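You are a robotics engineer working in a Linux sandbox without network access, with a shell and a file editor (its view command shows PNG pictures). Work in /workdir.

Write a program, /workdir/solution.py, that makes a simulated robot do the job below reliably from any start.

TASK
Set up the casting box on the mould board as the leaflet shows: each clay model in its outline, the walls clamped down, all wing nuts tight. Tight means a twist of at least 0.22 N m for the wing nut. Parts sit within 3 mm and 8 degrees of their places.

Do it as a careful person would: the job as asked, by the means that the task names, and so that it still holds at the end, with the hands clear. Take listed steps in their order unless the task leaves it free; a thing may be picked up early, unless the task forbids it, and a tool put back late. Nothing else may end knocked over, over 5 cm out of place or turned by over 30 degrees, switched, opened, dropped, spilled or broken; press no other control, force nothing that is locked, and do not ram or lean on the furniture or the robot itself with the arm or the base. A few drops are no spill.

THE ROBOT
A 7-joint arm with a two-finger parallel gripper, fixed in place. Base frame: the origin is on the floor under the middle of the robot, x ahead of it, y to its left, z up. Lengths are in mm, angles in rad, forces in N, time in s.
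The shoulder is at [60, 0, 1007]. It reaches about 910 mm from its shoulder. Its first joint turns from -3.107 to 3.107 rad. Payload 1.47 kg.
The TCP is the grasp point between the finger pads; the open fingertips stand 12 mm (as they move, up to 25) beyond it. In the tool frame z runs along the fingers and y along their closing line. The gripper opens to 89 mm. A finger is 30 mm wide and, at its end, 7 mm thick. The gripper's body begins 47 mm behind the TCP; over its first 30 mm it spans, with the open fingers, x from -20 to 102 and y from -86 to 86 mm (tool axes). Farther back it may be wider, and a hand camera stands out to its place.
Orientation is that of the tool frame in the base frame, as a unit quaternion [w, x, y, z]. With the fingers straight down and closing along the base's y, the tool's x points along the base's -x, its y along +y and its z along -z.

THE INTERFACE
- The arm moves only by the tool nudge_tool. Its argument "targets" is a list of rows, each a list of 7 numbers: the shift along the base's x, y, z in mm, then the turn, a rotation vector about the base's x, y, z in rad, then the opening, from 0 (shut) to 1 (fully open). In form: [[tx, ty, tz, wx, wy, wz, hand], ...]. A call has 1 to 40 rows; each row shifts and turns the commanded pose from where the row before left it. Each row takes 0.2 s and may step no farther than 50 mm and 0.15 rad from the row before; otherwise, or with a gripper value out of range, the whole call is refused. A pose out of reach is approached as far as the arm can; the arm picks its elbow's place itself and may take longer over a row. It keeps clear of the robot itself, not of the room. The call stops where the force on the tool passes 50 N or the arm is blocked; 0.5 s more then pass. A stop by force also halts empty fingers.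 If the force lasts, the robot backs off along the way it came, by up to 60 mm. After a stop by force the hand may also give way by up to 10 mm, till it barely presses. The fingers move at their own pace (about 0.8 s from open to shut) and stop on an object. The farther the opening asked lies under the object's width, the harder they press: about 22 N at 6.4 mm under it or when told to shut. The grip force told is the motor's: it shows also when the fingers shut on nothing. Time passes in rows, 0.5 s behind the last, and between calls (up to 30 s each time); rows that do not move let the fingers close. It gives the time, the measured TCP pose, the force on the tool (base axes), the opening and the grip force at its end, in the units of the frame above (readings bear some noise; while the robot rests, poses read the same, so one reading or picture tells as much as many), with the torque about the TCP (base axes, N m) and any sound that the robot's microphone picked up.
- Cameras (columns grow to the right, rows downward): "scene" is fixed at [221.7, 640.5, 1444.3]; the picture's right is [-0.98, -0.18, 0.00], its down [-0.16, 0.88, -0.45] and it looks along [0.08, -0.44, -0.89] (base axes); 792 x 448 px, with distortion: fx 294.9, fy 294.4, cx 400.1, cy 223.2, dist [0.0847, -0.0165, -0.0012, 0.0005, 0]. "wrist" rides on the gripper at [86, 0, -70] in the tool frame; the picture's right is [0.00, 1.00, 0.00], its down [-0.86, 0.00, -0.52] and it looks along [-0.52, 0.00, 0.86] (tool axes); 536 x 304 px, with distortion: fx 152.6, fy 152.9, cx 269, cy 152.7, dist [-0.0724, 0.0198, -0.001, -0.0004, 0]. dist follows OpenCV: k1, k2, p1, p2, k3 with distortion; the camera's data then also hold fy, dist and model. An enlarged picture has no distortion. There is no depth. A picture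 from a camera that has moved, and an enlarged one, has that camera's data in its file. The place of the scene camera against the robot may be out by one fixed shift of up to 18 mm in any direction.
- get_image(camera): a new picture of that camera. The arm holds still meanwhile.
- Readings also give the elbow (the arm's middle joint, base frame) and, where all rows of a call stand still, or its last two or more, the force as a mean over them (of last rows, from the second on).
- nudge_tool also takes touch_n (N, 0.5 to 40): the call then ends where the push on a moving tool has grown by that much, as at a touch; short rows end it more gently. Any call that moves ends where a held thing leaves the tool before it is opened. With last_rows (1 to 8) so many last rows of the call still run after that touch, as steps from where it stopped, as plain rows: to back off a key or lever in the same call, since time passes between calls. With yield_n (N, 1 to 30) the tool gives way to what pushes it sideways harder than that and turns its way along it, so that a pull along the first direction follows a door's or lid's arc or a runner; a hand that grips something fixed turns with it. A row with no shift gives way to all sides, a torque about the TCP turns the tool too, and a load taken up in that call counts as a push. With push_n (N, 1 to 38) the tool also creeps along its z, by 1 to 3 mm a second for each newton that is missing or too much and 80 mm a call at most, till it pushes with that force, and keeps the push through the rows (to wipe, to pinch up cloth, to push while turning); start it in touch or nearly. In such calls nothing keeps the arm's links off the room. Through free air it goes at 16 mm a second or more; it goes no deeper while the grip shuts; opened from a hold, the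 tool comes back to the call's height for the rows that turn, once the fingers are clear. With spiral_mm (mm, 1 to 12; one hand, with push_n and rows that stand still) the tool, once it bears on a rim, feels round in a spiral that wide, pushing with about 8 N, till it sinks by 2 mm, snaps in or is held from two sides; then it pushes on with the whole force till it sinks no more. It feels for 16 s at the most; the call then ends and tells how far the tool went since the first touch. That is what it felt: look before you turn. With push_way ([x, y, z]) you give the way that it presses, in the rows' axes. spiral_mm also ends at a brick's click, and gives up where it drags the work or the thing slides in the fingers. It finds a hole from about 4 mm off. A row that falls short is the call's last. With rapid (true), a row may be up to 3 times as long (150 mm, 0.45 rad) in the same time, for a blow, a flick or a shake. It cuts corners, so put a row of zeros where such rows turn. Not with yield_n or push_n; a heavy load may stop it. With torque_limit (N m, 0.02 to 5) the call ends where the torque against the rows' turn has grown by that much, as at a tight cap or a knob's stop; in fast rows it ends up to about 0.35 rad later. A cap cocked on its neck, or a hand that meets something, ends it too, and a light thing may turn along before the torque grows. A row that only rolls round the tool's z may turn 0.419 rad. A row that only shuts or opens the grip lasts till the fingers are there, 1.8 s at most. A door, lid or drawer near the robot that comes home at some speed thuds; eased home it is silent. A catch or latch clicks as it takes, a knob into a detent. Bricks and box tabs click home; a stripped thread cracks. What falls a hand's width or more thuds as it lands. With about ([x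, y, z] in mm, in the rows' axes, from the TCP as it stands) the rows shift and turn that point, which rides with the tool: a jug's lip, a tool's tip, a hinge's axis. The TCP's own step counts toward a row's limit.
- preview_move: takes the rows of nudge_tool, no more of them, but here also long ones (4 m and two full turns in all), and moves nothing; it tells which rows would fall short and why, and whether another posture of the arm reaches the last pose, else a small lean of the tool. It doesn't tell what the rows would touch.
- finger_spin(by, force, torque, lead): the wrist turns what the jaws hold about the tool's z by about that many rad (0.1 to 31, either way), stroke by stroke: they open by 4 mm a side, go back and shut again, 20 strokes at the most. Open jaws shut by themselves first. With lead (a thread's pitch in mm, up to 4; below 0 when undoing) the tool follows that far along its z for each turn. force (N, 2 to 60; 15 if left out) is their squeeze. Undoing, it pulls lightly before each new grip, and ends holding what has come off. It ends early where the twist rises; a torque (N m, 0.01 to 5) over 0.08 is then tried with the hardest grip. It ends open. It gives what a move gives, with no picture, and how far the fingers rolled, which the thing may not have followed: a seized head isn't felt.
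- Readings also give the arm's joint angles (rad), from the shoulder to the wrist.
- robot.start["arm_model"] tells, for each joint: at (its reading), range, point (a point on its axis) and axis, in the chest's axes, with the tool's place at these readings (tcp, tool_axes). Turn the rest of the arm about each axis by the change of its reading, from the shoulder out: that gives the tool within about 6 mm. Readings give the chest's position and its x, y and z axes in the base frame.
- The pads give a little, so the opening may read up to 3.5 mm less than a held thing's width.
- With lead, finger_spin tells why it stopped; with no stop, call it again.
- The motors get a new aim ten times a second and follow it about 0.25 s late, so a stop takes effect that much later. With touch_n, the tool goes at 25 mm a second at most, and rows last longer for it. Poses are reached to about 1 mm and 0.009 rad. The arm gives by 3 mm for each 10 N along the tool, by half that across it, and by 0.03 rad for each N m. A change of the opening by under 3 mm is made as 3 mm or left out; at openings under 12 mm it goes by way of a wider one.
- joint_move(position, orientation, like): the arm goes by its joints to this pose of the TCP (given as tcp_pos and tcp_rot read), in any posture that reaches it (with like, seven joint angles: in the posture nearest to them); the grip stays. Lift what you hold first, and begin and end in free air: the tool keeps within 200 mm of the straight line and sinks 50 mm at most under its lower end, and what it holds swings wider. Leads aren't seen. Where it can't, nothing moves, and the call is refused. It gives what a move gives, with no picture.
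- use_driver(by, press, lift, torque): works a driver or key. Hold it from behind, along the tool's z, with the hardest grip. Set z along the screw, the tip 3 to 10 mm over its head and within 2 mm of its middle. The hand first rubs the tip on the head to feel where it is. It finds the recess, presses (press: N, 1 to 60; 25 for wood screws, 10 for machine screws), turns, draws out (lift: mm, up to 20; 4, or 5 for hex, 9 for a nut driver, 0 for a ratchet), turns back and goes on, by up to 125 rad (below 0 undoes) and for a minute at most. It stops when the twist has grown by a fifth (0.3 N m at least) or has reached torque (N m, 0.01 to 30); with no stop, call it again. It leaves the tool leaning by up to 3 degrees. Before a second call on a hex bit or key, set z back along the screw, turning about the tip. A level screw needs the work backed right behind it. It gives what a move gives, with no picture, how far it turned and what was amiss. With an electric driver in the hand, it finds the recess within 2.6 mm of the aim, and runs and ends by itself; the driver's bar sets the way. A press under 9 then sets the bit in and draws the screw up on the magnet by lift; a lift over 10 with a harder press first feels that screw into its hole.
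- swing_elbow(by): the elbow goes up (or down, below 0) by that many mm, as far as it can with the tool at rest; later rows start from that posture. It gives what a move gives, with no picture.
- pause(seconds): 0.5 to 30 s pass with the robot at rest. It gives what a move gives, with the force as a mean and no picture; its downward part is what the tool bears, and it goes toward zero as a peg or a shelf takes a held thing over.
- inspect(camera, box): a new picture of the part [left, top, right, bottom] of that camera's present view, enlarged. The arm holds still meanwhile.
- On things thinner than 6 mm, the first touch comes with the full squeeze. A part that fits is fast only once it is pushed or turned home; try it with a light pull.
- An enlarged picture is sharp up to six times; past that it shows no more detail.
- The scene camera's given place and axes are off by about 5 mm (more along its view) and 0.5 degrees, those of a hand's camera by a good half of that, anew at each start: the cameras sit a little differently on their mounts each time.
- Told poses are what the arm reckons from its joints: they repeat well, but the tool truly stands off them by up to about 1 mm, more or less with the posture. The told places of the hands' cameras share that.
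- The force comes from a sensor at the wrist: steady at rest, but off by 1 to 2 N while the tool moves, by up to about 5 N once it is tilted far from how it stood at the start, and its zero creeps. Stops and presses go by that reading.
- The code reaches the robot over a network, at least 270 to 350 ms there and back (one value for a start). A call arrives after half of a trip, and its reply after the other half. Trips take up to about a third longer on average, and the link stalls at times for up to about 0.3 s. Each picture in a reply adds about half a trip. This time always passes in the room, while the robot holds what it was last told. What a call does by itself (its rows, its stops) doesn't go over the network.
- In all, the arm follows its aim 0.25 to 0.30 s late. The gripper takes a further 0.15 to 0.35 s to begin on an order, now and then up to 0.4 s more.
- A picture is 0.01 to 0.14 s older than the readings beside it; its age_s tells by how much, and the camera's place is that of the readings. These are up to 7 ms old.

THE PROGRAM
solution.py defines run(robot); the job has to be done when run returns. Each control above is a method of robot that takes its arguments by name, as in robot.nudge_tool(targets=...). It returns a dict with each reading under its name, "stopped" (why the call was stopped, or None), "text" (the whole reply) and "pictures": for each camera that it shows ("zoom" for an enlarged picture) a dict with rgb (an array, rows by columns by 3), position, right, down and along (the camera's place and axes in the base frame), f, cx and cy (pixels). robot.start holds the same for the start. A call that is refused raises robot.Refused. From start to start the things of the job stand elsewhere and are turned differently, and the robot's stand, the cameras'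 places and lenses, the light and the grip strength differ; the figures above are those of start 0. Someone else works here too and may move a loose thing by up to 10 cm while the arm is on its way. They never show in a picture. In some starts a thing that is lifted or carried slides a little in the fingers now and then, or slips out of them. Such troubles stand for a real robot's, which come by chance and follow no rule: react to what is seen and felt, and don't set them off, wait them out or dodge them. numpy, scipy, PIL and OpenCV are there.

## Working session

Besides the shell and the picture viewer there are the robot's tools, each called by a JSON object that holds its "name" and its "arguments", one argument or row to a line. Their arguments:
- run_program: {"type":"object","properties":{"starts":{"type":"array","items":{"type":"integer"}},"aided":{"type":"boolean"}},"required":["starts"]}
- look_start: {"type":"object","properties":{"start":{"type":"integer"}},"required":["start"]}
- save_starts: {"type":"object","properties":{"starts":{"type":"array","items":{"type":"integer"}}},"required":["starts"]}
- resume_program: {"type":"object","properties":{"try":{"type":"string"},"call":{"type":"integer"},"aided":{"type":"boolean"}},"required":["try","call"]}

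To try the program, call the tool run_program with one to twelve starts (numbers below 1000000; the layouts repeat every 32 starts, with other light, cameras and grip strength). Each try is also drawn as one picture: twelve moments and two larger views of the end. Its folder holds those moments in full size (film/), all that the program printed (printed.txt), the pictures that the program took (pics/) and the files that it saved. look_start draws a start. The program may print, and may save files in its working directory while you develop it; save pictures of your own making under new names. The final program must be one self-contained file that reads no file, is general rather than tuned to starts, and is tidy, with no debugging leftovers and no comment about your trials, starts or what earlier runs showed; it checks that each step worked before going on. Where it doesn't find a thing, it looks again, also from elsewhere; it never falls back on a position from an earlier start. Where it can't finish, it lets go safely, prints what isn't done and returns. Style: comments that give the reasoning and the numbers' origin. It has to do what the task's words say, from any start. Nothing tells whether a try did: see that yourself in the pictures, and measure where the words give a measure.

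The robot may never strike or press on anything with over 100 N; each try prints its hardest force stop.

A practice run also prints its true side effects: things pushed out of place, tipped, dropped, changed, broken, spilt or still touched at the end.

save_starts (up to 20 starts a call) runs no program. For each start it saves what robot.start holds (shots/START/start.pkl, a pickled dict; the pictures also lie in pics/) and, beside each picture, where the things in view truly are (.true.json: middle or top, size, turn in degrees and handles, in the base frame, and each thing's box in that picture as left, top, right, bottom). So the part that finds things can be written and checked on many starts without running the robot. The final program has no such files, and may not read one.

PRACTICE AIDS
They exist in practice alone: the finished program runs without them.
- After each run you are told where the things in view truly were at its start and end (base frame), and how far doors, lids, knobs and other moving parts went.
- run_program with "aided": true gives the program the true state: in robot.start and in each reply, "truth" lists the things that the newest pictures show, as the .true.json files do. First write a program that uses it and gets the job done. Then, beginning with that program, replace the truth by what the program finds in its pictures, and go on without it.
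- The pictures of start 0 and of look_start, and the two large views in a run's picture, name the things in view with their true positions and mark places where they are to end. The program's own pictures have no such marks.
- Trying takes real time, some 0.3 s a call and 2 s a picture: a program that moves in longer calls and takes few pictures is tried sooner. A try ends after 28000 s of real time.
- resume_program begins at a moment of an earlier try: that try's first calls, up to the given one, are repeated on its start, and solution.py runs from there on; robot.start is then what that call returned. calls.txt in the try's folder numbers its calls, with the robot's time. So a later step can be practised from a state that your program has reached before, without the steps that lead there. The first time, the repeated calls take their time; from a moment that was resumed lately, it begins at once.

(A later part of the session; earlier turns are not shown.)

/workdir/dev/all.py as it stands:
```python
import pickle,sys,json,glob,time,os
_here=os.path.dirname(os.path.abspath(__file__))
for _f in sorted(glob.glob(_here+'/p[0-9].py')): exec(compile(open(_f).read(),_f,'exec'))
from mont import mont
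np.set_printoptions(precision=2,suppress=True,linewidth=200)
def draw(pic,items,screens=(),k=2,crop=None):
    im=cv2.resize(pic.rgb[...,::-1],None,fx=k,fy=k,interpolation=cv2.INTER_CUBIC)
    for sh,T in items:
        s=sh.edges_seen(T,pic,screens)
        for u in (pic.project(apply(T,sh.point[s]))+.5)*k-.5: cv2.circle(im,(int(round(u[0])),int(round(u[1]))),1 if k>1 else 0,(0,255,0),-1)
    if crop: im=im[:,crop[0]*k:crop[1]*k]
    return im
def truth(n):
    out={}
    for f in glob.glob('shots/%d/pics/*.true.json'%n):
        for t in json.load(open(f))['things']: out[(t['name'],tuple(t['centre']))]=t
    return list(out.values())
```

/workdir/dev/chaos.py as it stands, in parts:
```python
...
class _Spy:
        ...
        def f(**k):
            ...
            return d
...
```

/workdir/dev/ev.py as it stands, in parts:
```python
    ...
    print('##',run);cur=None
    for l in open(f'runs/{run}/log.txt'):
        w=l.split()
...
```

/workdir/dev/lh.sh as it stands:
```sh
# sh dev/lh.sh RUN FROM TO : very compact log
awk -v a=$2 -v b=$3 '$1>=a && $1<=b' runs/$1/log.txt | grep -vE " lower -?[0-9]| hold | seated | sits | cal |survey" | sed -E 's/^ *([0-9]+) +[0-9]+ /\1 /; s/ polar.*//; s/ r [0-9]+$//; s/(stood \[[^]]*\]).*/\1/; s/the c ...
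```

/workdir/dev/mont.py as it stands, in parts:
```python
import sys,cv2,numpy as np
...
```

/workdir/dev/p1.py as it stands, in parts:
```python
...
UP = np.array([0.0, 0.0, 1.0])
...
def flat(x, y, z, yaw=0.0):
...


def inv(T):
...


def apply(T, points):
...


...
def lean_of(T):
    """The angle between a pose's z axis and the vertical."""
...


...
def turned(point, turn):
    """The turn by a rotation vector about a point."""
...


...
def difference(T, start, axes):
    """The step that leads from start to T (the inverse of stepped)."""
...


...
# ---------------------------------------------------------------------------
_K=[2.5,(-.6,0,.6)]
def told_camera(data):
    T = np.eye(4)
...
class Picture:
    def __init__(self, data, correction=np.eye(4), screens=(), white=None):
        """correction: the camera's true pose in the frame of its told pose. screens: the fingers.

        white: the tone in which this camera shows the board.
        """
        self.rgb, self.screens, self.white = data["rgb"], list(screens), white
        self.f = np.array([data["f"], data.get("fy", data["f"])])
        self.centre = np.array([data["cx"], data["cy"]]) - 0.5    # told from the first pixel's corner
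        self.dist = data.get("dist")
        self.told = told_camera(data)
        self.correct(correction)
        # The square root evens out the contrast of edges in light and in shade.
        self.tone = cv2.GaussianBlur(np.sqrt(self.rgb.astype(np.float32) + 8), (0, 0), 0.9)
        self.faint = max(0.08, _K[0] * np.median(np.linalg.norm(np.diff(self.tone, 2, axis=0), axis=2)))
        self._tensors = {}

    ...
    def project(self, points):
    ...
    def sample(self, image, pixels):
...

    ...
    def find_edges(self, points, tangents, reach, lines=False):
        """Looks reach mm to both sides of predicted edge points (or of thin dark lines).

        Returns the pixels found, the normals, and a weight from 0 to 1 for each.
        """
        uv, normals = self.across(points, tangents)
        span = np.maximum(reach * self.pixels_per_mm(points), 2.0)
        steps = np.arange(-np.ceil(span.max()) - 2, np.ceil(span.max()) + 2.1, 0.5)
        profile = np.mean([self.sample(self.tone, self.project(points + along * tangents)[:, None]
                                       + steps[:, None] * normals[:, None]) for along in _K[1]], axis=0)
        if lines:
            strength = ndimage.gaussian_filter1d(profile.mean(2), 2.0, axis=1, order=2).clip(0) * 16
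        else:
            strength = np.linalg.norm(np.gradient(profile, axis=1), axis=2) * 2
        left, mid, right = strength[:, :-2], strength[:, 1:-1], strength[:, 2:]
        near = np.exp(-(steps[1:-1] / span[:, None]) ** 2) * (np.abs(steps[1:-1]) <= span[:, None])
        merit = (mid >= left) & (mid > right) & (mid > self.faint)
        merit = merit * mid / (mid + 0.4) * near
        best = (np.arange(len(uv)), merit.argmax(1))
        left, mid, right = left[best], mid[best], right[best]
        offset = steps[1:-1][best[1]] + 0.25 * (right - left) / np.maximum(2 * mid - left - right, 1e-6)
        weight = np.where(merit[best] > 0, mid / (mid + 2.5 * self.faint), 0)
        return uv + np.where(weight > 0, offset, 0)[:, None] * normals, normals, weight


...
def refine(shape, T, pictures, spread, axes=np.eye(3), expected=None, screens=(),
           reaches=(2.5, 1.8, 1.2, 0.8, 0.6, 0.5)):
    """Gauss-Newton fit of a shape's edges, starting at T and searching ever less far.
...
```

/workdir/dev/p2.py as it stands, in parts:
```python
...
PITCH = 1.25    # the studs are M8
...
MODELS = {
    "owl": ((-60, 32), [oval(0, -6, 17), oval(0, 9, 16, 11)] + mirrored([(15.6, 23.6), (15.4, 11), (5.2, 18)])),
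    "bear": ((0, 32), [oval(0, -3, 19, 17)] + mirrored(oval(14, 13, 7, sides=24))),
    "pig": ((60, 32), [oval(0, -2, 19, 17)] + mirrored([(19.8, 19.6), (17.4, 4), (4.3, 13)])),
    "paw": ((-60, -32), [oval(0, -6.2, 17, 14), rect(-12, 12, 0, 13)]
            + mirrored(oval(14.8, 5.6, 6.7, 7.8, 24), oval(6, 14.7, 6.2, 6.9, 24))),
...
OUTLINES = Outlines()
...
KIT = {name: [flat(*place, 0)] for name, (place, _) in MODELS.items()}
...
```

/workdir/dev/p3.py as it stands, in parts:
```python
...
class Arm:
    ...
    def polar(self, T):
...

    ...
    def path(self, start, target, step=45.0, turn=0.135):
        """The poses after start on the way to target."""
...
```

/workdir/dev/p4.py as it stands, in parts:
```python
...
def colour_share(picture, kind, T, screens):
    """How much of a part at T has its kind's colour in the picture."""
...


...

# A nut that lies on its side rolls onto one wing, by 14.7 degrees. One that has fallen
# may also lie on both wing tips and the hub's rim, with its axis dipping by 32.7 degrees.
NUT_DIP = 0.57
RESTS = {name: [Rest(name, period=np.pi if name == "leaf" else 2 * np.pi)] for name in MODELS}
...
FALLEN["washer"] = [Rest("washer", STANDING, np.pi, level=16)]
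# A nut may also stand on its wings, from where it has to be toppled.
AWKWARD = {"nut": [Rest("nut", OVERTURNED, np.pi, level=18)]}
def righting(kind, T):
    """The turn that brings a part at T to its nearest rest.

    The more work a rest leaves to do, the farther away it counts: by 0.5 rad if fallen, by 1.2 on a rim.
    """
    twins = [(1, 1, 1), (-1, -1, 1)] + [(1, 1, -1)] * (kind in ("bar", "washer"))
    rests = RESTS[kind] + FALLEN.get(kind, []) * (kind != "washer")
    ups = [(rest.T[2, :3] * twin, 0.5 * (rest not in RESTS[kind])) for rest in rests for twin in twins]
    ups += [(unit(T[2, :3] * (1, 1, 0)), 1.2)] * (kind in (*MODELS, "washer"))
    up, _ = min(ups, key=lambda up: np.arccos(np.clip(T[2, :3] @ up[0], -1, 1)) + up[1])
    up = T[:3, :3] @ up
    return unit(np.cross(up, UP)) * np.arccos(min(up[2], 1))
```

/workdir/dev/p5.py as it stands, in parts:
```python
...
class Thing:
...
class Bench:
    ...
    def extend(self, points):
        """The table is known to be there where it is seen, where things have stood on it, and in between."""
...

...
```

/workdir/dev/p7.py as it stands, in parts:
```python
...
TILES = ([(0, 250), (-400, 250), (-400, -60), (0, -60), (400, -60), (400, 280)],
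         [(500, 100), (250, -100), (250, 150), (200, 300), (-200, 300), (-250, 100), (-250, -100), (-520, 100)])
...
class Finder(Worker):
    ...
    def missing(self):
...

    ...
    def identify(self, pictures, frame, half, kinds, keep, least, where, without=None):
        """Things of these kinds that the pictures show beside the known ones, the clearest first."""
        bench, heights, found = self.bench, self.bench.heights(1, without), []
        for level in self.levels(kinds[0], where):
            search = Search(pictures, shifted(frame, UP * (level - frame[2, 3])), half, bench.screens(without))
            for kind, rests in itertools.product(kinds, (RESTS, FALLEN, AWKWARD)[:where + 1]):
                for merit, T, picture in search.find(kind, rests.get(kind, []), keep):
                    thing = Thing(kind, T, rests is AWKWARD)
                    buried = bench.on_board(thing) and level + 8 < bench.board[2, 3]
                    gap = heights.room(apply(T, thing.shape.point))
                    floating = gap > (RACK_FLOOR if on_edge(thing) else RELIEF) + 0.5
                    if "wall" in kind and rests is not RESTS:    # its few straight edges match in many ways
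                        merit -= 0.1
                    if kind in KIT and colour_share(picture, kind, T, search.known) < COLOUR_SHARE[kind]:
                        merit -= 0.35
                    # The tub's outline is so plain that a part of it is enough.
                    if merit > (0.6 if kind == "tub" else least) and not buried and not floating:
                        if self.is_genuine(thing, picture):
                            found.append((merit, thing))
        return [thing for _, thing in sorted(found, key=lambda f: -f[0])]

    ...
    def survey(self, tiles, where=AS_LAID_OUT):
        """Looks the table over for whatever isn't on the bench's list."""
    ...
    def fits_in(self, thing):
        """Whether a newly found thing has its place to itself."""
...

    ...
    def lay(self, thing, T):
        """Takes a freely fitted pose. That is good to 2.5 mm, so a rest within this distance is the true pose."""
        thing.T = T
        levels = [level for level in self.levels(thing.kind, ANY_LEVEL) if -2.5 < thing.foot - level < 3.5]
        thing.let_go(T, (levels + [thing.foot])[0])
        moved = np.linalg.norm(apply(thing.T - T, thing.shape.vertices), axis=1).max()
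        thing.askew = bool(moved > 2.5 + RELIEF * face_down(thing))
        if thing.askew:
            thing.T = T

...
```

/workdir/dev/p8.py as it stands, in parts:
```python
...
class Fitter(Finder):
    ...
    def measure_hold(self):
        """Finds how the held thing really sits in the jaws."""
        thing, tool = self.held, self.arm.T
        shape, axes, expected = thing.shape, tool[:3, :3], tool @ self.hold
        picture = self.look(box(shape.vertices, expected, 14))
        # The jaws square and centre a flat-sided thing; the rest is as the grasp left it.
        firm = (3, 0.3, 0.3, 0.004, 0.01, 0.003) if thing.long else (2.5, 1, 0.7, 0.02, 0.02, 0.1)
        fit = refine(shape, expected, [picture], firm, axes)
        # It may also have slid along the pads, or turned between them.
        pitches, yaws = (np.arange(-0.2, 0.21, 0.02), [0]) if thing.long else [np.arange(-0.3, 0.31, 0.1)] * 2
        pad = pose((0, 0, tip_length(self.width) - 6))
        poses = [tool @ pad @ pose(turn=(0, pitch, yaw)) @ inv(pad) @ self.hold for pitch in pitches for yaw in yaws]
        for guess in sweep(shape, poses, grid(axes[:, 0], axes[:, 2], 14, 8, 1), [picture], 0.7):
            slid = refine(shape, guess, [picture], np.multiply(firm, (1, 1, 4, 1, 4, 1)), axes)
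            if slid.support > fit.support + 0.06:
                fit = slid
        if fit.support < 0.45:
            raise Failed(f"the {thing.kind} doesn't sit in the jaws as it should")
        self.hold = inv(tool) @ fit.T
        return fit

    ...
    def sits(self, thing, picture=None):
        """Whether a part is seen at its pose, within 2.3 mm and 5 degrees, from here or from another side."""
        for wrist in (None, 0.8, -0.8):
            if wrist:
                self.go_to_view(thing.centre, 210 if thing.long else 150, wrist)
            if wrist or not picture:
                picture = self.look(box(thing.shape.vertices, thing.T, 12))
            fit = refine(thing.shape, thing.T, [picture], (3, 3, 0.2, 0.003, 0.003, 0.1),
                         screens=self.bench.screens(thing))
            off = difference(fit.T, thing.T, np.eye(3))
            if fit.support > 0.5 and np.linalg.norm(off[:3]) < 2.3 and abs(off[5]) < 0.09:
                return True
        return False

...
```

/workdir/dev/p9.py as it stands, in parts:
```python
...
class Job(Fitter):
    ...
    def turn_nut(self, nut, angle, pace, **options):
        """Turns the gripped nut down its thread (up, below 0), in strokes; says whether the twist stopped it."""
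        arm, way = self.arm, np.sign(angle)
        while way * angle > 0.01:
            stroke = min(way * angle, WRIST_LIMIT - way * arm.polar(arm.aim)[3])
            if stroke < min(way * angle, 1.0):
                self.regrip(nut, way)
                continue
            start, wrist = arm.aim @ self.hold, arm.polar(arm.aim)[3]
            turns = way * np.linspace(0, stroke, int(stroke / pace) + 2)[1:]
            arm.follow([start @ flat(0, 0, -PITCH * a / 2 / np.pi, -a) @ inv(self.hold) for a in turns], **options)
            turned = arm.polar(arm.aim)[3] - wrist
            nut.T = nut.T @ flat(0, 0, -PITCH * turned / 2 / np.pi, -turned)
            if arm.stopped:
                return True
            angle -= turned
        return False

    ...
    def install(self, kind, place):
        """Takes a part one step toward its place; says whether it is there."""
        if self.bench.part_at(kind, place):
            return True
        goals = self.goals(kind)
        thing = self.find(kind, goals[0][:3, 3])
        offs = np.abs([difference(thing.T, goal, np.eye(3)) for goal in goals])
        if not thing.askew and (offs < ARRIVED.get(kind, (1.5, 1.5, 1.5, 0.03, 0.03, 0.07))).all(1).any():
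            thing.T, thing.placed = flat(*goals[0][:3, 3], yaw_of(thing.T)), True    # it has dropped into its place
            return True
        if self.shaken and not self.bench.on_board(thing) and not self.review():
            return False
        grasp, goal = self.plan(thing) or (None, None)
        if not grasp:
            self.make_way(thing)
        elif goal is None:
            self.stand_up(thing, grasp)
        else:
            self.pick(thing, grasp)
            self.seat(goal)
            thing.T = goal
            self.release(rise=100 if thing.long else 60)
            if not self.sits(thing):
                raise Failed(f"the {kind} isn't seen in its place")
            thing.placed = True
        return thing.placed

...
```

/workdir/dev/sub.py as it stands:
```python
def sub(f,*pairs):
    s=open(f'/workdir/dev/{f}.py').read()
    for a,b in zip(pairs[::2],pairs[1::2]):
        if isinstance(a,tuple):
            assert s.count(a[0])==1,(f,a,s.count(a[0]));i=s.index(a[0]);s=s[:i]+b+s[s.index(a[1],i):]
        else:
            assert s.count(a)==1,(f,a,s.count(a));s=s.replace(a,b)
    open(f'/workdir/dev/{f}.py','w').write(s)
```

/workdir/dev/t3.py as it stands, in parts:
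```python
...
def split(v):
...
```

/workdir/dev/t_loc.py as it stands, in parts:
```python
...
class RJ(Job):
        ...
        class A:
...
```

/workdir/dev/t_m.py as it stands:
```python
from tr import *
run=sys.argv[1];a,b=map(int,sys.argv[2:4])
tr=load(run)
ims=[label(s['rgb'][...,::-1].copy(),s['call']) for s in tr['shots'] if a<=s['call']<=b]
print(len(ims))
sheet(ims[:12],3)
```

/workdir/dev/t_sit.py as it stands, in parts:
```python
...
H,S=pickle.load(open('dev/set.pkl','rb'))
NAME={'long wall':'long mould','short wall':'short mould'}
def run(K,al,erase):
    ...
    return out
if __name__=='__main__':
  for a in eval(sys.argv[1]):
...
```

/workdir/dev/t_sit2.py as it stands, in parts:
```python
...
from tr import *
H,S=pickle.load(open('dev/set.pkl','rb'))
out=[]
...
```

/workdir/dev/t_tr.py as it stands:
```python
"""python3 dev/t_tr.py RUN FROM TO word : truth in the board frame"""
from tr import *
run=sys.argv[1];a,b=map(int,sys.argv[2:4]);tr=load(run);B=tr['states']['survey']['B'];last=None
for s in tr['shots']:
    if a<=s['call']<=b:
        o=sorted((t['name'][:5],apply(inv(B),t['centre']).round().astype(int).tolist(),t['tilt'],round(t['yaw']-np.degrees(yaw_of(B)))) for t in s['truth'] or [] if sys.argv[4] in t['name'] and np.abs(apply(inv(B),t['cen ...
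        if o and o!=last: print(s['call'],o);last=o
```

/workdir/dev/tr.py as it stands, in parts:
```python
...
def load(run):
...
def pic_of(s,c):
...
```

```bash
cd /workdir && cat > dev/t_hold.py <<'E'
import sys;sys.path.insert(0,'dev')
from tr import *
import all as A
H,S=pickle.load(open('dev/set.pkl','rb'))
NAME={'long wall':'long mould','short wall':'short mould'}
class HJ(Job):
    def __init__(j,s):
        class a: T=s['T']
        j.arm=a;j.hold=s['hold'];j.held=Thing(s['kind'],s['T']@s['hold']);j.width=s['gap'];j.bench=Bench(s['B'],np.array([60.,0,1007]))
        j.p=pic_of({**s,'rgb':cv2.imdecode(s['jpg'],1)},s['c'])
    def look(j,p): return j.p
def run():
    E={}
    for s in H:
        j=HJ(s);k=s['kind']
        try: f=j.measure_hold()
        except Failed: print('FAIL',s['run'],s['call'],k);continue
        t0=j.held.centre;j.held.T=f.T;c=j.held.centre+(f.T[:3,2]*2.5 if k in MODELS else 0)
        t=[t for t in s['truth'] if NAME.get(k,k) in t['name'] and np.linalg.norm(c-t['centre'])<25]
        if not t: continue
        e=c-t[0]['centre'];dt=np.degrees(lean_of(f.T))-min(t[0]['tilt'],180-t[0]['tilt'])
        E.setdefault(k,[]).append((np.hypot(*e[:2]),e[2],abs(dt),f.support,s['run'][1:].replace('_start','.'),s['call']))
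    for k,v in E.items():
        a=np.array([x[:4] for x in v]);z=np.median(a[:,1]);a[:,1]=np.abs(a[:,1]-z)
        print(k,len(a),'med',np.median(a,0),'minsup %.2f'%a[:,3].min(),[(x[4:],r[:3].round(1).tolist()) for x,r in zip(v,a) if r[0]>2.2 or r[1]>2.5 or r[2]>3])
if __name__=='__main__':
    for K in eval(sys.argv[1]):
        if K: A._K[:]=K
        print(K);run()
E
python3 dev/t_hold.py "[(0,(0,))]" > /tmp/a & python3 dev/t_hold.py "[(2.5,(-.6,0,.6))]"; wait; cat /tmp/a
```

```text
(2.5, (-0.6, 0, 0.6))
owl 27 med [0.59 0.37 0.24 0.95] minsup 0.89 []
pig 25 med [0.55 0.42 0.31 0.93] minsup 0.85 []
leaf 29 med [0.61 0.24 0.49 0.9 ] minsup 0.74 [(('29.47', 176), [1.3, 2.8, 2.5]), (('29.47', 207), [4.8, 8.0, 5.2])]
heart 27 med [0.68 0.41 0.32 0.93] minsup 0.85 []
long wall 44 med [0.61 0.46 0.35 0.86] minsup 0.79 [(('33.69', 379), [2.3, 3.5, 4.0])]
short wall 42 med [0.68 0.45 0.34 0.9 ] minsup 0.75 [(('28.41', 308), [0.9, 3.6, 1.1]), (('29.44', 378), [0.6, 3.8, 2.7]), (('29.46', 228), [1.5, 8.9, 5.2]), (('30.50', 202), [0.2, 2.8, 0.5]), (('33.69', 394), [1.2, 5.0, 2.4])]
bear 25 med [0.73 0.23 0.27 0.93] minsup 0.78 []
paw 25 med [0.74 0.34 0.35 0.91] minsup 0.74 []
bar 24 med [0.48 0.53 0.27 0.88] minsup 0.81 []
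washer 36 med [0.73 0.28 0.51 0.96] minsup 0.85 []
nut 1 med [1.34 0.   0.61 0.96] minsup 0.96 []
(0, (0,))
owl 27 med [0.6  0.36 0.25 0.96] minsup 0.93 []
pig 25 med [0.55 0.44 0.32 0.95] minsup 0.89 []
leaf 29 med [0.61 0.31 0.48 0.93] minsup 0.82 [(('29.47', 176), [3.3, 0.8, 1.1]), (('29.47', 207), [4.6, 6.8, 4.7])]
heart 27 med [0.7  0.44 0.31 0.95] minsup 0.85 []
long wall 44 med [0.62 0.45 0.4  0.86] minsup 0.80 [(('33.69', 379), [2.3, 3.5, 4.0])]
short wall 42 med [0.69 0.44 0.34 0.89] minsup 0.72 [(('28.41', 308), [0.9, 3.6, 1.0]), (('29.44', 378), [0.6, 3.8, 2.7]), (('29.46', 228), [1.3, 8.9, 5.3]), (('30.50', 202), [0.2, 2.8, 0.5]), (('33.69', 394), [1.2, 5.0, 2.2])]
bear 25 med [0.73 0.22 0.29 0.95] minsup 0.89 []
paw 25 med [0.75 0.3  0.36 0.92] minsup 0.84 []
bar 24 med [0.5  0.55 0.27 0.87] minsup 0.81 [(('33.69', 619), [0.5, 2.5, 1.9])]
washer 36 med [0.73 0.27 0.53 0.97] minsup 0.92 []
nut 1 med [1.43 0.   0.74 0.98] minsup 0.98 []
```

```bash
cd /workdir && cat > dev/t_x.py <<'E'
import sys;sys.path.insert(0,'dev')
from t_hold import *
_r=A.refine;L=[]
def rf(*a,**k):
    r=_r(*a,**k);L.append(r);return r
A.refine=rf
for s in H:
    j=HJ(s);k=s['kind'];L.clear();j.measure_hold()
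    def err(f):
        j.held.T=f.T;c=j.held.centre+(f.T[:3,2]*2.5 if k in MODELS else 0)
        t=[t for t in s['truth'] if NAME.get(k,k) in t['name'] and np.linalg.norm(c-t['centre'])<35]
        if not t: return '?'
        e=c-t[0]['centre'];return '%.1f %.1f t%.0f/%d'%(np.hypot(*e[:2]),e[2],np.degrees(lean_of(f.T)),t[0]['tilt'])
    b=max(L[1:],key=lambda f:f.support);d=difference(b.T,L[0].T,s['T'][:3,:3])
    if b.support>L[0].support+.03 and (np.abs(d)>(1.5,1.5,2,.04,.025 if j.held.long else .06,.3)).any(): print(s['run'][1:].replace('_start','.'),s['call'],k,'%.2f +%.2f'%(L[0].support,b.support-L[0].support),'|',err(L[0]),'|',err(b))
E
python3 dev/t_x.py | sort -k3,3
```

```text
33.69 604 bar 0.79 +0.12 | 0.7 3.4 t0/2 | 0.7 -1.0 t3/2
29.47 176 leaf 0.62 +0.21 | 3.2 1.0 t1/24 | 1.3 -2.5 t26/24
29.47 207 leaf 0.57 +0.17 | 1.0 -2.1 t0/13 | 4.6 7.1 t18/13
29.47 238 leaf 0.79 +0.13 | 0.9 3.2 t0/5 | 0.4 -0.0 t4/5
28.41 219 long wall 0.84 +0.05 | 0.6 0.5 t1/0 | 1.8 -5.9 t5/0
28.41 293 long wall 0.83 +0.05 | 0.7 1.2 t0/0 | 3.6 -6.8 t7/0
28.42 266 long wall 0.83 +0.04 | 0.5 0.9 t0/0 | 0.5 6.0 t3/0
30.50 158 long wall 0.84 +0.03 | 0.1 -0.7 t0/0 | 1.6 -5.6 t5/0
31.67 168 long wall 0.84 +0.04 | 0.6 -0.1 t1/0 | 1.1 9.2 t4/0
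31.70 180 long wall 0.81 +0.04 | 0.2 0.9 t0/0 | 1.8 -5.9 t5/0
33.69 340 long wall 0.77 +0.15 | 0.6 4.5 t0/2 | 1.7 -0.4 t4/2
33.69 379 long wall 0.84 +0.08 | 0.7 -0.1 t0/0 | 2.3 -3.4 t4/0
34.71 126 long wall 0.86 +0.07 | 0.2 -0.6 t0/0 | 0.5 0.1 t2/0
34.72 140 long wall 0.83 +0.05 | 0.2 0.7 t0/0 | 0.4 8.3 t4/0
34.72 154 long wall 0.86 +0.05 | 0.9 0.0 t0/0 | 0.8 6.8 t3/0
34.74 172 long wall 0.84 +0.05 | 0.9 0.2 t0/0 | 1.9 -6.7 t5/0
30.50 551 nut 0.66 +0.25 | ? | ?
30.50 202 short wall 0.82 +0.08 | 0.6 3.7 t1/3 | 0.2 -2.8 t4/3
30.48 289 washer 0.86 +0.03 | 0.8 0.0 t0/0 | 1.3 -1.9 t0/0
30.51 255 washer 0.97 +0.03 | 1.1 -1.5 t1/0 | 3.8 -4.0 t0/0
31.68 344 washer 0.60 +0.39 | 1.3 -6.8 t0/180 | 0.3 0.2 t2/180
31.70 353 washer 0.97 +0.03 | 0.5 -0.1 t0/0 | 1.2 -1.6 t0/0
34.71 448 washer 0.85 +0.06 | 1.0 -0.3 t1/180 | 0.8 -1.9 t0/180
```

```bash
cd /workdir && ls -t dev/*.py | head -50 | tr '\n' ' '; grep -l "survey(" dev/t_*.py; cat dev/t_quick.py dev/t_exa.py
```

```text
dev/t_x.py dev/t_hold.py dev/t_sit2.py dev/p1.py dev/t_sit.py dev/mkset.py dev/chaos.py dev/p7.py dev/dbg.py dev/chaos_part.py dev/labc.py dev/fake3.py dev/p8.py dev/p4.py dev/p5.py dev/t_exa.py dev/t_e1.py dev/fake2.py dev/fake.py dev/tr.py dev/p9.py dev/p6.py dev/t_plan.py dev/t_tr.py dev/nat.py dev/t_quick.py dev/p3.py dev/t_pat.py dev/t_gate.py dev/p2.py dev/t_seg.py dev/t_col2.py dev/t_col.py dev/t_s.py dev/ev.py dev/t_loc.py dev/lab.py dev/lab_part.py dev/t_lay.py dev/t_o.py dev/t_peg.py dev/solution_026_dbg.py dev/t_dip2.py dev/t_dip.py dev/t_hull.py dev/t_r.py dev/t_n.py dev/t_w.py dev/t_h.py dev/t_seat.py """the first close look of each recorded locate, by the quick path"""
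from t_loc import *
for run in sys.argv[1:]:
    n=0
    for call,idx,st,shots in cases(run):
        j=RJ(st,shots[:1]);t=j.bench.things[idx];M.clear();T0=t.T.copy()
        tru=[x for x in (shots[0].get('truth') or []) if NAME.get(t.kind,t.kind) in x['name'] and np.linalg.norm(t.centre[:2]-x['centre'][:2])<22]
        try: r=j.locate(t)
        except Out: r=False
        x=min(tru,key=lambda x:np.linalg.norm(t.centre-x['centre'])) if tru else None;n+=1
        lean=np.degrees(lean_of(t.T));m=sorted(set(M))[::-1]
        rival=[a for a in m if abs(a[2]-lean)>20][:1]
        bad=(r and not x and t.kind!='nut') or (x and (not r or np.linalg.norm(t.centre-x['centre'])>4.5 or min(abs(lean-x['tilt']),abs(180-lean-x['tilt'])+99*(t.kind not in('bar','washer')))>12))
        if bad or t.askew or r and rival and rival[0][0]>m[0][0]-.08 and t.kind not in MODELS: print(run,call,t.kind,r,'BAD'*bool(bad),'ASKEW'*t.askew,t.centre.round(),round(lean),x and (x['centre'],x['tilt']),m[:1],rival)
"""replays the recorded examines against the truth"""
from t_loc import *
import all as A
_max=max;BEST=[]
def mx(*a,**k):
    r=_max(*a,**k)
    if isinstance(r,tuple) and len(r)==2 and np.shape(r[1])==(4,4): BEST.append('%s%.2f'%(j.bench.things[idx].kind[0],r[0]))
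    return r
A.max=mx
for run in sys.argv[1:]:
    tr=load(run);n=0;t0=time.time();E=tr['examines'] or [];starts=sorted([e[0] for e in E]+[l[0] for l in tr['locates']])
    for call,idx,spot,st in E:
        shots=[s for s in tr['shots'] if s['call']>call][:3];j=RJ(st,shots);t=j.bench.things[idx];n+=1
        try: r=j.examine(t,spot)
        except Out: continue
        tru=[x for s in shots for x in (s.get('truth') or []) if NAME.get(t.kind,t.kind) in x['name']]
        c=t.centre if r else spot;x=min(tru,key=lambda x:np.linalg.norm(c-x['centre'])) if tru else None
        lean=np.degrees(lean_of(t.T));d=np.linalg.norm(c-x['centre']) if x else 999;dt=abs(lean-x['tilt']) if x else 0
        if t.kind in('washer','bar') and x: dt=min(dt,abs(180-lean-x['tilt']))
        if (not r and d<60) or r and (999>d>5.5 or dt>12 or t.askew): print(run[9:],call,t.kind,r,'ASKEW'*bool(t.askew),'d %.0f'%d,'lean',round(lean),x and x['tilt'],'foot %.1f'%(t.foot-j.bench.table),flush=True)
    print(run,n,'%.0fs'%(time.time()-t0),' '.join(BEST));BEST.clear()
```

```bash
cd /workdir && cat > dev/t_sur.py <<'E'
"""python3 dev/t_sur.py K RUN... : replays the surveys; lowest true merits and highest false ones"""
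import sys;sys.path.insert(0,'dev')
from t_loc import *
import all as A
if eval(sys.argv[1]): A._K[:]=eval(sys.argv[1])
_s=sorted;F=[]
def srt(x,**k):
    x=list(x)
    if x and isinstance(x[0],tuple) and len(x[0])==2 and isinstance(x[0][1],Thing): F.extend(x)
    return _s(x,**k)
A.sorted=srt
_i=Job.identify
Job.identify=lambda s,p,f,h,k,keep,least,*a:[t for t in _i(s,p,f,h,k,keep,.4,*a) if next(m for m,x in F if x is t)>(least if t.kind!='tub' else .6)]
for run in sys.argv[2:]:
    tr=load(run);st=tr['states']['survey'];L=open(f'runs/{run}/log.txt').read().split('\n')
    c0=int(next(l for l in L if ' cal ' in l).split()[0]);F.clear()
    j=RJ({**st,'things':[],'rack':[]},[s for s in tr['shots'] if s['call']>c0][:6]);j.survey(TILES[0])
    ref=[Thing(k,T) for k,T,_ in st['things']]
    ok=lambda t:any(r.kind==t.kind and np.linalg.norm(r.centre-t.centre)<12 for r in ref)
    T=_s((round(float(m),2),t.kind) for m,t in F if t in j.bench.things and ok(t))
    X=_s(((round(float(m),2),t.kind) for m,t in F if not ok(t) and (t in j.bench.things or j.fits_in(t))),reverse=True)
    print(run[1:].replace('_start','.'),j.missing(),*['%.2f %s'%x for x in T[:3]],'|',*['%.2f %s'%x for x in X[:2]],flush=True)
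E
R="029_start47 030_start48 030_start50 030_start51 034_start71 034_start73 034_start74 031_start68 034_start76 031_start65"
python3 dev/t_sur.py "(0,(0,))" $R > /tmp/a & python3 dev/t_sur.py "(2.5,(-.6,0,.6))" $R; wait; echo; cat /tmp/a
```

```text
29.47 [] 0.72 tub 0.80 leaflet 0.90 nut | 0.65 short wall 0.64 short wall
30.48 [] 0.72 tub 0.83 leaflet 0.95 nut | 0.72 owl 0.71 short wall
30.50 [] 0.76 tub 0.92 leaflet 0.94 short wall | 0.56 bar 0.45 washer
30.51 [] 0.62 tub 0.75 nut 0.83 leaflet | 0.58 short wall 0.57 washer
34.71 [] 0.76 tub 0.84 leaflet 1.00 nut | 0.48 washer
34.73 [] 0.70 tub 0.86 leaflet 0.88 short wall | 0.54 washer 0.52 washer
34.74 [] 0.73 tub 0.84 leaflet 0.92 nut |
31.68 [] 0.70 tub 0.79 nut 0.85 leaflet | 0.77 short wall 0.41 washer
34.76 [] 0.77 tub 0.83 nut 0.89 nut | 0.63 short wall 0.55 washer
31.65 [] 0.66 tub 0.88 leaflet 0.94 nut | 0.66 short wall 0.47 washer

29.47 [] 0.71 tub 0.87 leaflet 0.92 nut | 0.74 short wall 0.69 short wall
30.48 [] 0.71 tub 0.86 leaflet 0.94 nut | 0.84 owl 0.73 short wall
30.50 [] 0.79 tub 0.94 leaflet 0.99 short wall | 0.68 bar 0.67 washer
30.51 [] 0.65 tub 0.76 nut 0.85 nut | 0.67 washer 0.63 short wall
34.71 [] 0.76 tub 0.89 leaflet 1.00 nut | 0.58 washer
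34.73 [] 0.72 tub 0.87 leaflet 0.96 nut | 0.61 washer 0.58 nut
34.74 [] 0.75 tub 0.87 leaflet 0.94 nut |
31.68 [] 0.72 tub 0.81 nut 0.85 leaflet | 0.81 short wall 0.49 washer
34.76 [] 0.76 tub 0.81 nut 0.90 leaflet | 0.65 short wall 0.54 washer
31.65 [] 0.69 tub 0.87 leaflet 0.91 nut | 0.50 washer 0.41 short wall
```

```bash
cd /workdir && python3 - <<'E'
import sys;sys.path.insert(0,'dev')
from sub import sub
sub('p1','_K=[2.5,(-.6,0,.6)]\n','','''        self.faint = max(0.08, _K[0] * np''','''        # A slope under this is no edge. Most of a picture is plain, so its median roughness is the camera's grain.
        self.faint = max(0.08, 2.5 * np''','''        profile = np.mean([self.sample(self.tone, self.project(points + along * tangents)[:, None]
                                       + steps[:, None] * normals[:, None]) for along in _K[1]], axis=0)
''','''        middles = [self.project(points + along * tangents)[:, None] for along in (-0.6, 0, 0.6)]
        profile = np.mean([self.sample(self.tone, m + steps[:, None] * normals[:, None]) for m in middles], axis=0)
''')
sub('p4','''

# A nut that lies on its side rolls''','''

def bare_share(picture, name, board):
    """How much of a model's printed outline shows with the same bare board on both its sides."""
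    own = np.abs(OUTLINES.point - KIT[name][0][:3, 3]).max(1) < 30
    rows = OUTLINES.point[own] + np.multiply.outer((-2.5, 0, 2.5), np.cross(OUTLINES.tangent[own], UP))
    left, line, right = picture.sample(picture.tone, picture.project(apply(board, rows))).mean(2)
    return np.mean((line < 0.93 * np.minimum(left, right)) & (np.abs(left / right - 1) < 0.06))


# A nut that lies on its side rolls''')
sub('p7','(0.6 if kind == "tub"','(0.55 if kind == "tub"','''        thing.T = T
        levels =''','''        if thing.kind in TWO_FACED and T[2, 2] < 0:
            T = T @ turned(thing.shape.middle, (np.pi, 0, 0))
        thing.T = T
        levels =''')
sub('p4','(kind in ("bar", "washer"))','(kind in TWO_FACED)','''# A nut may also stand on''','''TWO_FACED = ("bar", "washer")    # these are the same either way up
# A nut may also stand on''')
sub('p8','fit.support + 0.06:','fit.support + 0.1:    # a wrong pose gains up to 0.08 by chance','''            fit = refine(thing.shape, thing.T, [picture], (3, 3, 0.2, 0.003, 0.003, 0.1),
                         screens=self.bench.screens(thing))
''','''            # A printed outline matches like its model. A seated model leaves at most 0.2 of the line bare.
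            if kind in MODELS and (bare_share(picture, kind, self.bench.board) > 0.28
                                   or colour_share(picture, kind, thing.T, screens) < 0.8):
                continue
            fit = refine(thing.shape, thing.T, [picture], (3, 3, 0.2, 0.003, 0.003, 0.1), screens=screens)
''','''        for wrist in (None, 0.8, -0.8):''','''        kind, screens = thing.kind, self.bench.screens(thing)
        for wrist in (None, 0.8, -0.8):''')
sub('p9','''            if not self.sits(thing):
''','''            if not self.sits(thing):
                thing.askew = True
''','''            turned = arm.polar(arm.aim)[3] - wrist
            nut.T = nut.T @ flat(0, 0, -PITCH * turned / 2 / np.pi, -turned)''','''            done = arm.polar(arm.aim)[3] - wrist
            nut.T = nut.T @ flat(0, 0, -PITCH * done / 2 / np.pi, -done)''','angle -= turned','angle -= done')
E
sed -n 25,88p dev/p1.py | grep -A3 -E "^def (apply|turned)"; sh dev/lh.sh 034_start72 160 330; sh dev/lh.sh 034_start73 270 310
```

```text
def apply(T, points):
    return np.asarray(points, float) @ T[:3, :3].T + T[:3, 3]


--
def turned(point, turn):
    """The turn by a rotation vector about a point."""
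    return pose(point, turn) @ pose(-point)

162 locate short wall True [ 19 503 772] moved 0.5 lean 0 merit [1.15, 1.0]
167 pick short wall w 8.6 gap 9.0 play 7.0
169 CHAOS drop short wall row 24 at [100 15 125]
170 FAILED the short wall slipped out of the fingers
180 examine [365. 317. 829.] False sups ['0.50/89', '0.50/89', '0.46/90', '0.46/90'] cov 0.43
184 locate short wall False [382 311 828] moved 0.0 lean 0 ASKEW merit [0.94, 0.94]
187 locate short wall True [-13 471 772] moved 1.0 lean 0 merit [1.2, 0.95]
209 examine [273. 353. 765.] False sups [] cov None
215 examine [376. 362. 765.] False sups ['0.00/77', '0.00/77', '0.00/103', '0.00/103'] cov 0.13
224 examine [306. 360. 765.] False sups ['0.41/92', '0.46/89', '0.39/88', '0.44/90'] cov 0.05
227 locate pig False [376 362 764] moved 0.0 lean 0 ASKEW merit [0.77, 0.77]
244 FAILED the arm fell short
246 FAILED the arm fell short
247 examine [364. 375. 741.] False sups ['0.00/101', '0.00/101', '0.00/79', '0.00/79'] cov -0.11
253 examine [263. 347. 741.] False sups [] cov None
262 examine [393. 359. 741.] False sups ['0.00/81', '0.00/81', '0.00/99', '0.00/99'] cov 0.15
264 locate pig False [380 372 740] moved 0.0 lean 0 ASKEW merit [0.94, 0.92]
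295 examine [266. 355. 741.] False sups [] cov None
301 examine [365. 375. 741.] False sups ['0.00/81', '0.00/81', '0.00/99', '0.00/99'] cov -0.15
310 examine [395. 359. 741.] False sups ['0.18/110', '0.16/111', '0.23/69', '0.19/70'] cov 0.10
312 locate pig False [364 375 740] moved 0.0 lean 0 ASKEW merit [0.78, 0.77]
312 FAILED no pig is to be found
312 CHAOS LOST short wall no pig is to be found
316 stray [56 18 49] 90 [804.0, 813] away 45
318 end, cpu 138
270 pick long wall w 8.6 gap 8.8 play 7.0
277 == installed long wall
279 locate short wall True [282 365 771. ] moved 9.8 lean 0 merit [1.05, 1.01]
284 pick short wall w 8.6 gap 8.8 play 7.0
286 CHAOS drop short wall row 24 at [ 26 24 125]
287 FAILED the short wall slipped out of the fingers
289 FAILED there is no free place for the camera
291 FAILED there is no free place for the camera
293 FAILED there is no free place for the camera
295 FAILED there is no free place for the camera
297 FAILED there is no free place for the camera
299 FAILED there is no free place for the camera
299 CHAOS LOST short wall there is no free place for the camera
303 stray [-312 -154. 15. ] 0 [746.0, 798] away 1
305 end, cpu 95
```

```bash
cd /workdir && python3 dev/t_m.py 034_start72 169 200; python3 dev/t_tr.py 034_start72 150 330 mould;  python3 dev/t_tr.py 034_start73 250 330 mould
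```

```text
13
154 [('long ', [0, 72, 19], 0, 0), ('long ', [1, -71, 51], 0, 0)]
159 [('long ', [0, 72, 19], 0, 0), ('long ', [1, -71, 19], 0, 0)]
174 [('long ', [0, 79, 19], 19, 0), ('long ', [1, -71, 19], 1, 0), ('short', [76, 24, 49], 90, -81)]
243 [('long ', [0, -71, 19], 2, 0), ('long ', [0, 79, 19], 18, 0), ('short', [76, 26, 49], 90, -81)]
245 [('long ', [0, -73, 19], 4, 0), ('long ', [0, 76, 19], 11, 0), ('short', [78, 19, 50], 90, -79)]
247 [('long ', [0, -72, 19], 0, 0), ('long ', [0, 79, 19], 19, 0), ('short', [58, 17, 49], 90, -73)]
297 [('long ', [0, -72, 19], 1, 0), ('long ', [0, 79, 19], 19, 0), ('short', [57, 18, 49], 90, -73)]
299 [('long ', [0, -71, 19], 2, 0), ('long ', [0, 79, 19], 19, 0), ('short', [57, 19, 50], 90, -73)]
301 [('long ', [0, -72, 19], 0, 0), ('long ', [0, 79, 19], 19, 0), ('short', [54, 18, 49], 90, -76)]
306 [('long ', [0, -72, 19], 0, 0), ('long ', [0, 79, 19], 19, 0), ('short', [55, 18, 49], 90, -76)]
308 [('long ', [0, -72, 19], 0, 0), ('long ', [0, 79, 19], 19, 0), ('short', [56, 18, 49], 90, -75)]
265 [('long ', [-1, 72, 21], 0, 0)]
272 [('long ', [-1, 72, 21], 0, 0), ('long ', [0, -72, 52], 0, 180)]
277 [('long ', [-1, -72, 21], 0, 180), ('long ', [-1, 72, 21], 0, 0)]
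303 [('long ', [-1, -72, 21], 0, 180), ('long ', [-1, 79, 21], 19, 0), ('short', [6, 28, 51], 90, -65)]
```

View /tmp/m.png

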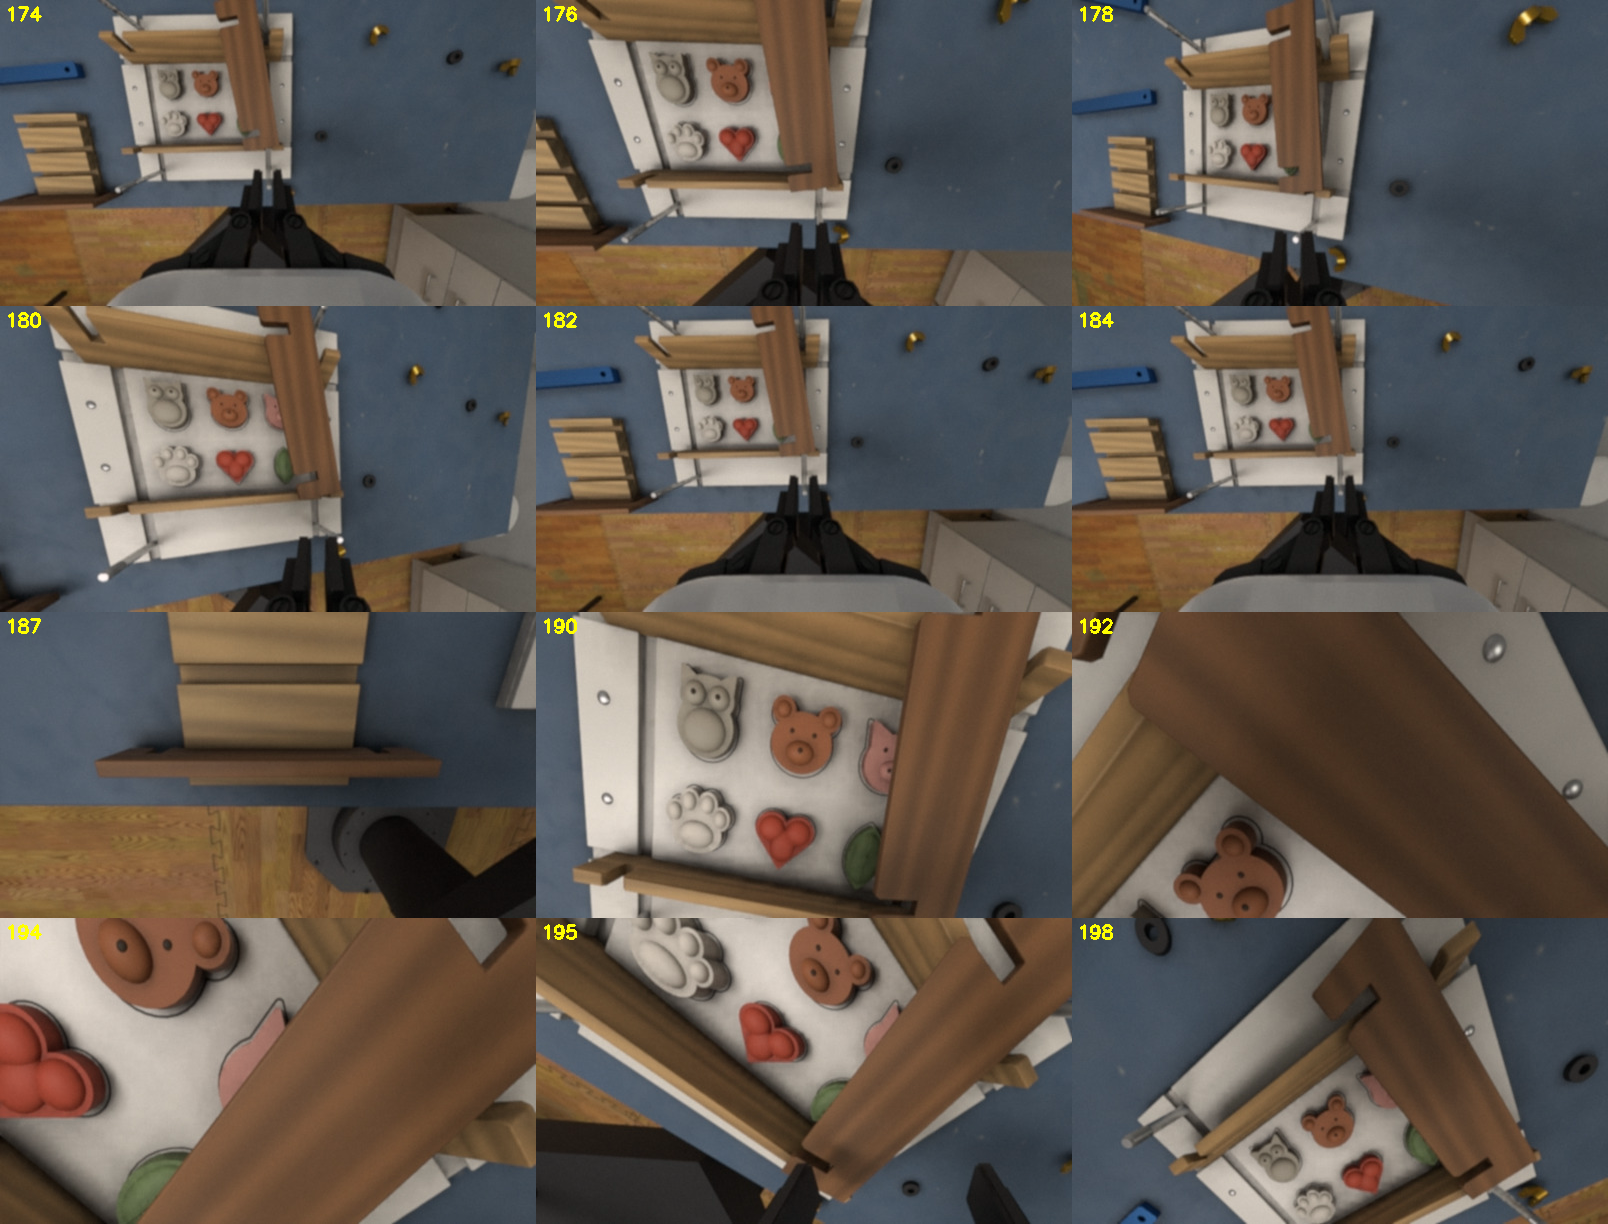

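```bash
cd /workdir && cat > dev/t_x.py <<'E'
import sys;sys.path.insert(0,'dev')
from tr import *
for n in range(20):
    s=pickle.load(open(f'shots/{n}/start.pkl','rb'));p=np.array(s['pictures']['scene']['position']);print(n,p.round(),'r %.0f'%np.hypot(p[0]-60,p[1]),np.round(s['tcp_pos']),np.round(s['chest position'][2]),end=' | ' if n%2==0 else '\n')
for r in ('034_start72','034_start73'):
    st=pickle.load(open(f'runs/{r}/trace.pkl','rb'))['states']['survey'];print(st['ceiling'],apply(inv(st['B']),st['pictures']['scene']['position']))
E
python3 dev/t_x.py; ls runs/034_start73/film; grep -l "blocked" runs/0*/log.txt runs/0*/printed.txt 2>/dev/null | head
```

```text
0 [ 222.  640. 1444.] r 661 [ 382.  178. 1064.] 1007.0 | 1 [ 225.  643. 1444.] r 664 [ 444. -130. 1052.] 1007.0
2 [ 225.  644. 1444.] r 664 [ 278.  332. 1058.] 1007.0 | 3 [  62.  642. 1287.] r 642 [ 366.  380. 1099.] 1007.0
4 [  54.  489. 1445.] r 489 [ 452.  284. 1034.] 1007.0 | 5 [  68.  646. 1452.] r 646 [ 273. -274. 1054.] 1007.0
6 [  66. -495. 1290.] r 495 [ 412. -210. 1054.] 1007.0 | 7 [  65.  647. 1288.] r 647 [ 358.  141. 1031.] 1007.0
8 [ 397.  494. 1443.] r 598 [  76.  467. 1052.] 1007.0 | 9 [  64.  641. 1289.] r 641 [ 413.  339. 1026.] 1007.0
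10 [ 399.  488. 1446.] r 594 [ 320. -296. 1107.] 1007.0 | 11 [ 218.  639. 1445.] r 659 [ 468.  -16. 1046.] 1007.0
12 [ 238. -645. 1452.] r 669 [ 384.   80. 1056.] 1007.0 | 13 [  59.  647. 1284.] r 647 [ 419.   99. 1076.] 1007.0
14 [ 394.  640. 1285.] r 722 [ 193.  358. 1107.] 1007.0 | 15 [ 409. -638. 1288.] r 728 [ 358. -178. 1090.] 1007.0
16 [ 400.  642. 1444.] r 726 [ 366.  137. 1094.] 1007.0 | 17 [  62. -489. 1289.] r 489 [ 434.  -40. 1130.] 1007.0
18 [ 390.  498. 1445.] r 597 [ 257.  365. 1053.] 1007.0 | 19 [ 230.  490. 1447.] r 518 [ 409. -343. 1056.] 1007.0
1223.2 [-368.64    9.82  524.34]
1230.3 [-582.95 -335.57  533.27]
00_0s.png
01_28s.png
02_59s.png
03_118s.png
04_154s.png
05_195s.png
06_246s.png
07_313s.png
08_389s.png
09_510s.png
10_631s.png
11_779s.png
```

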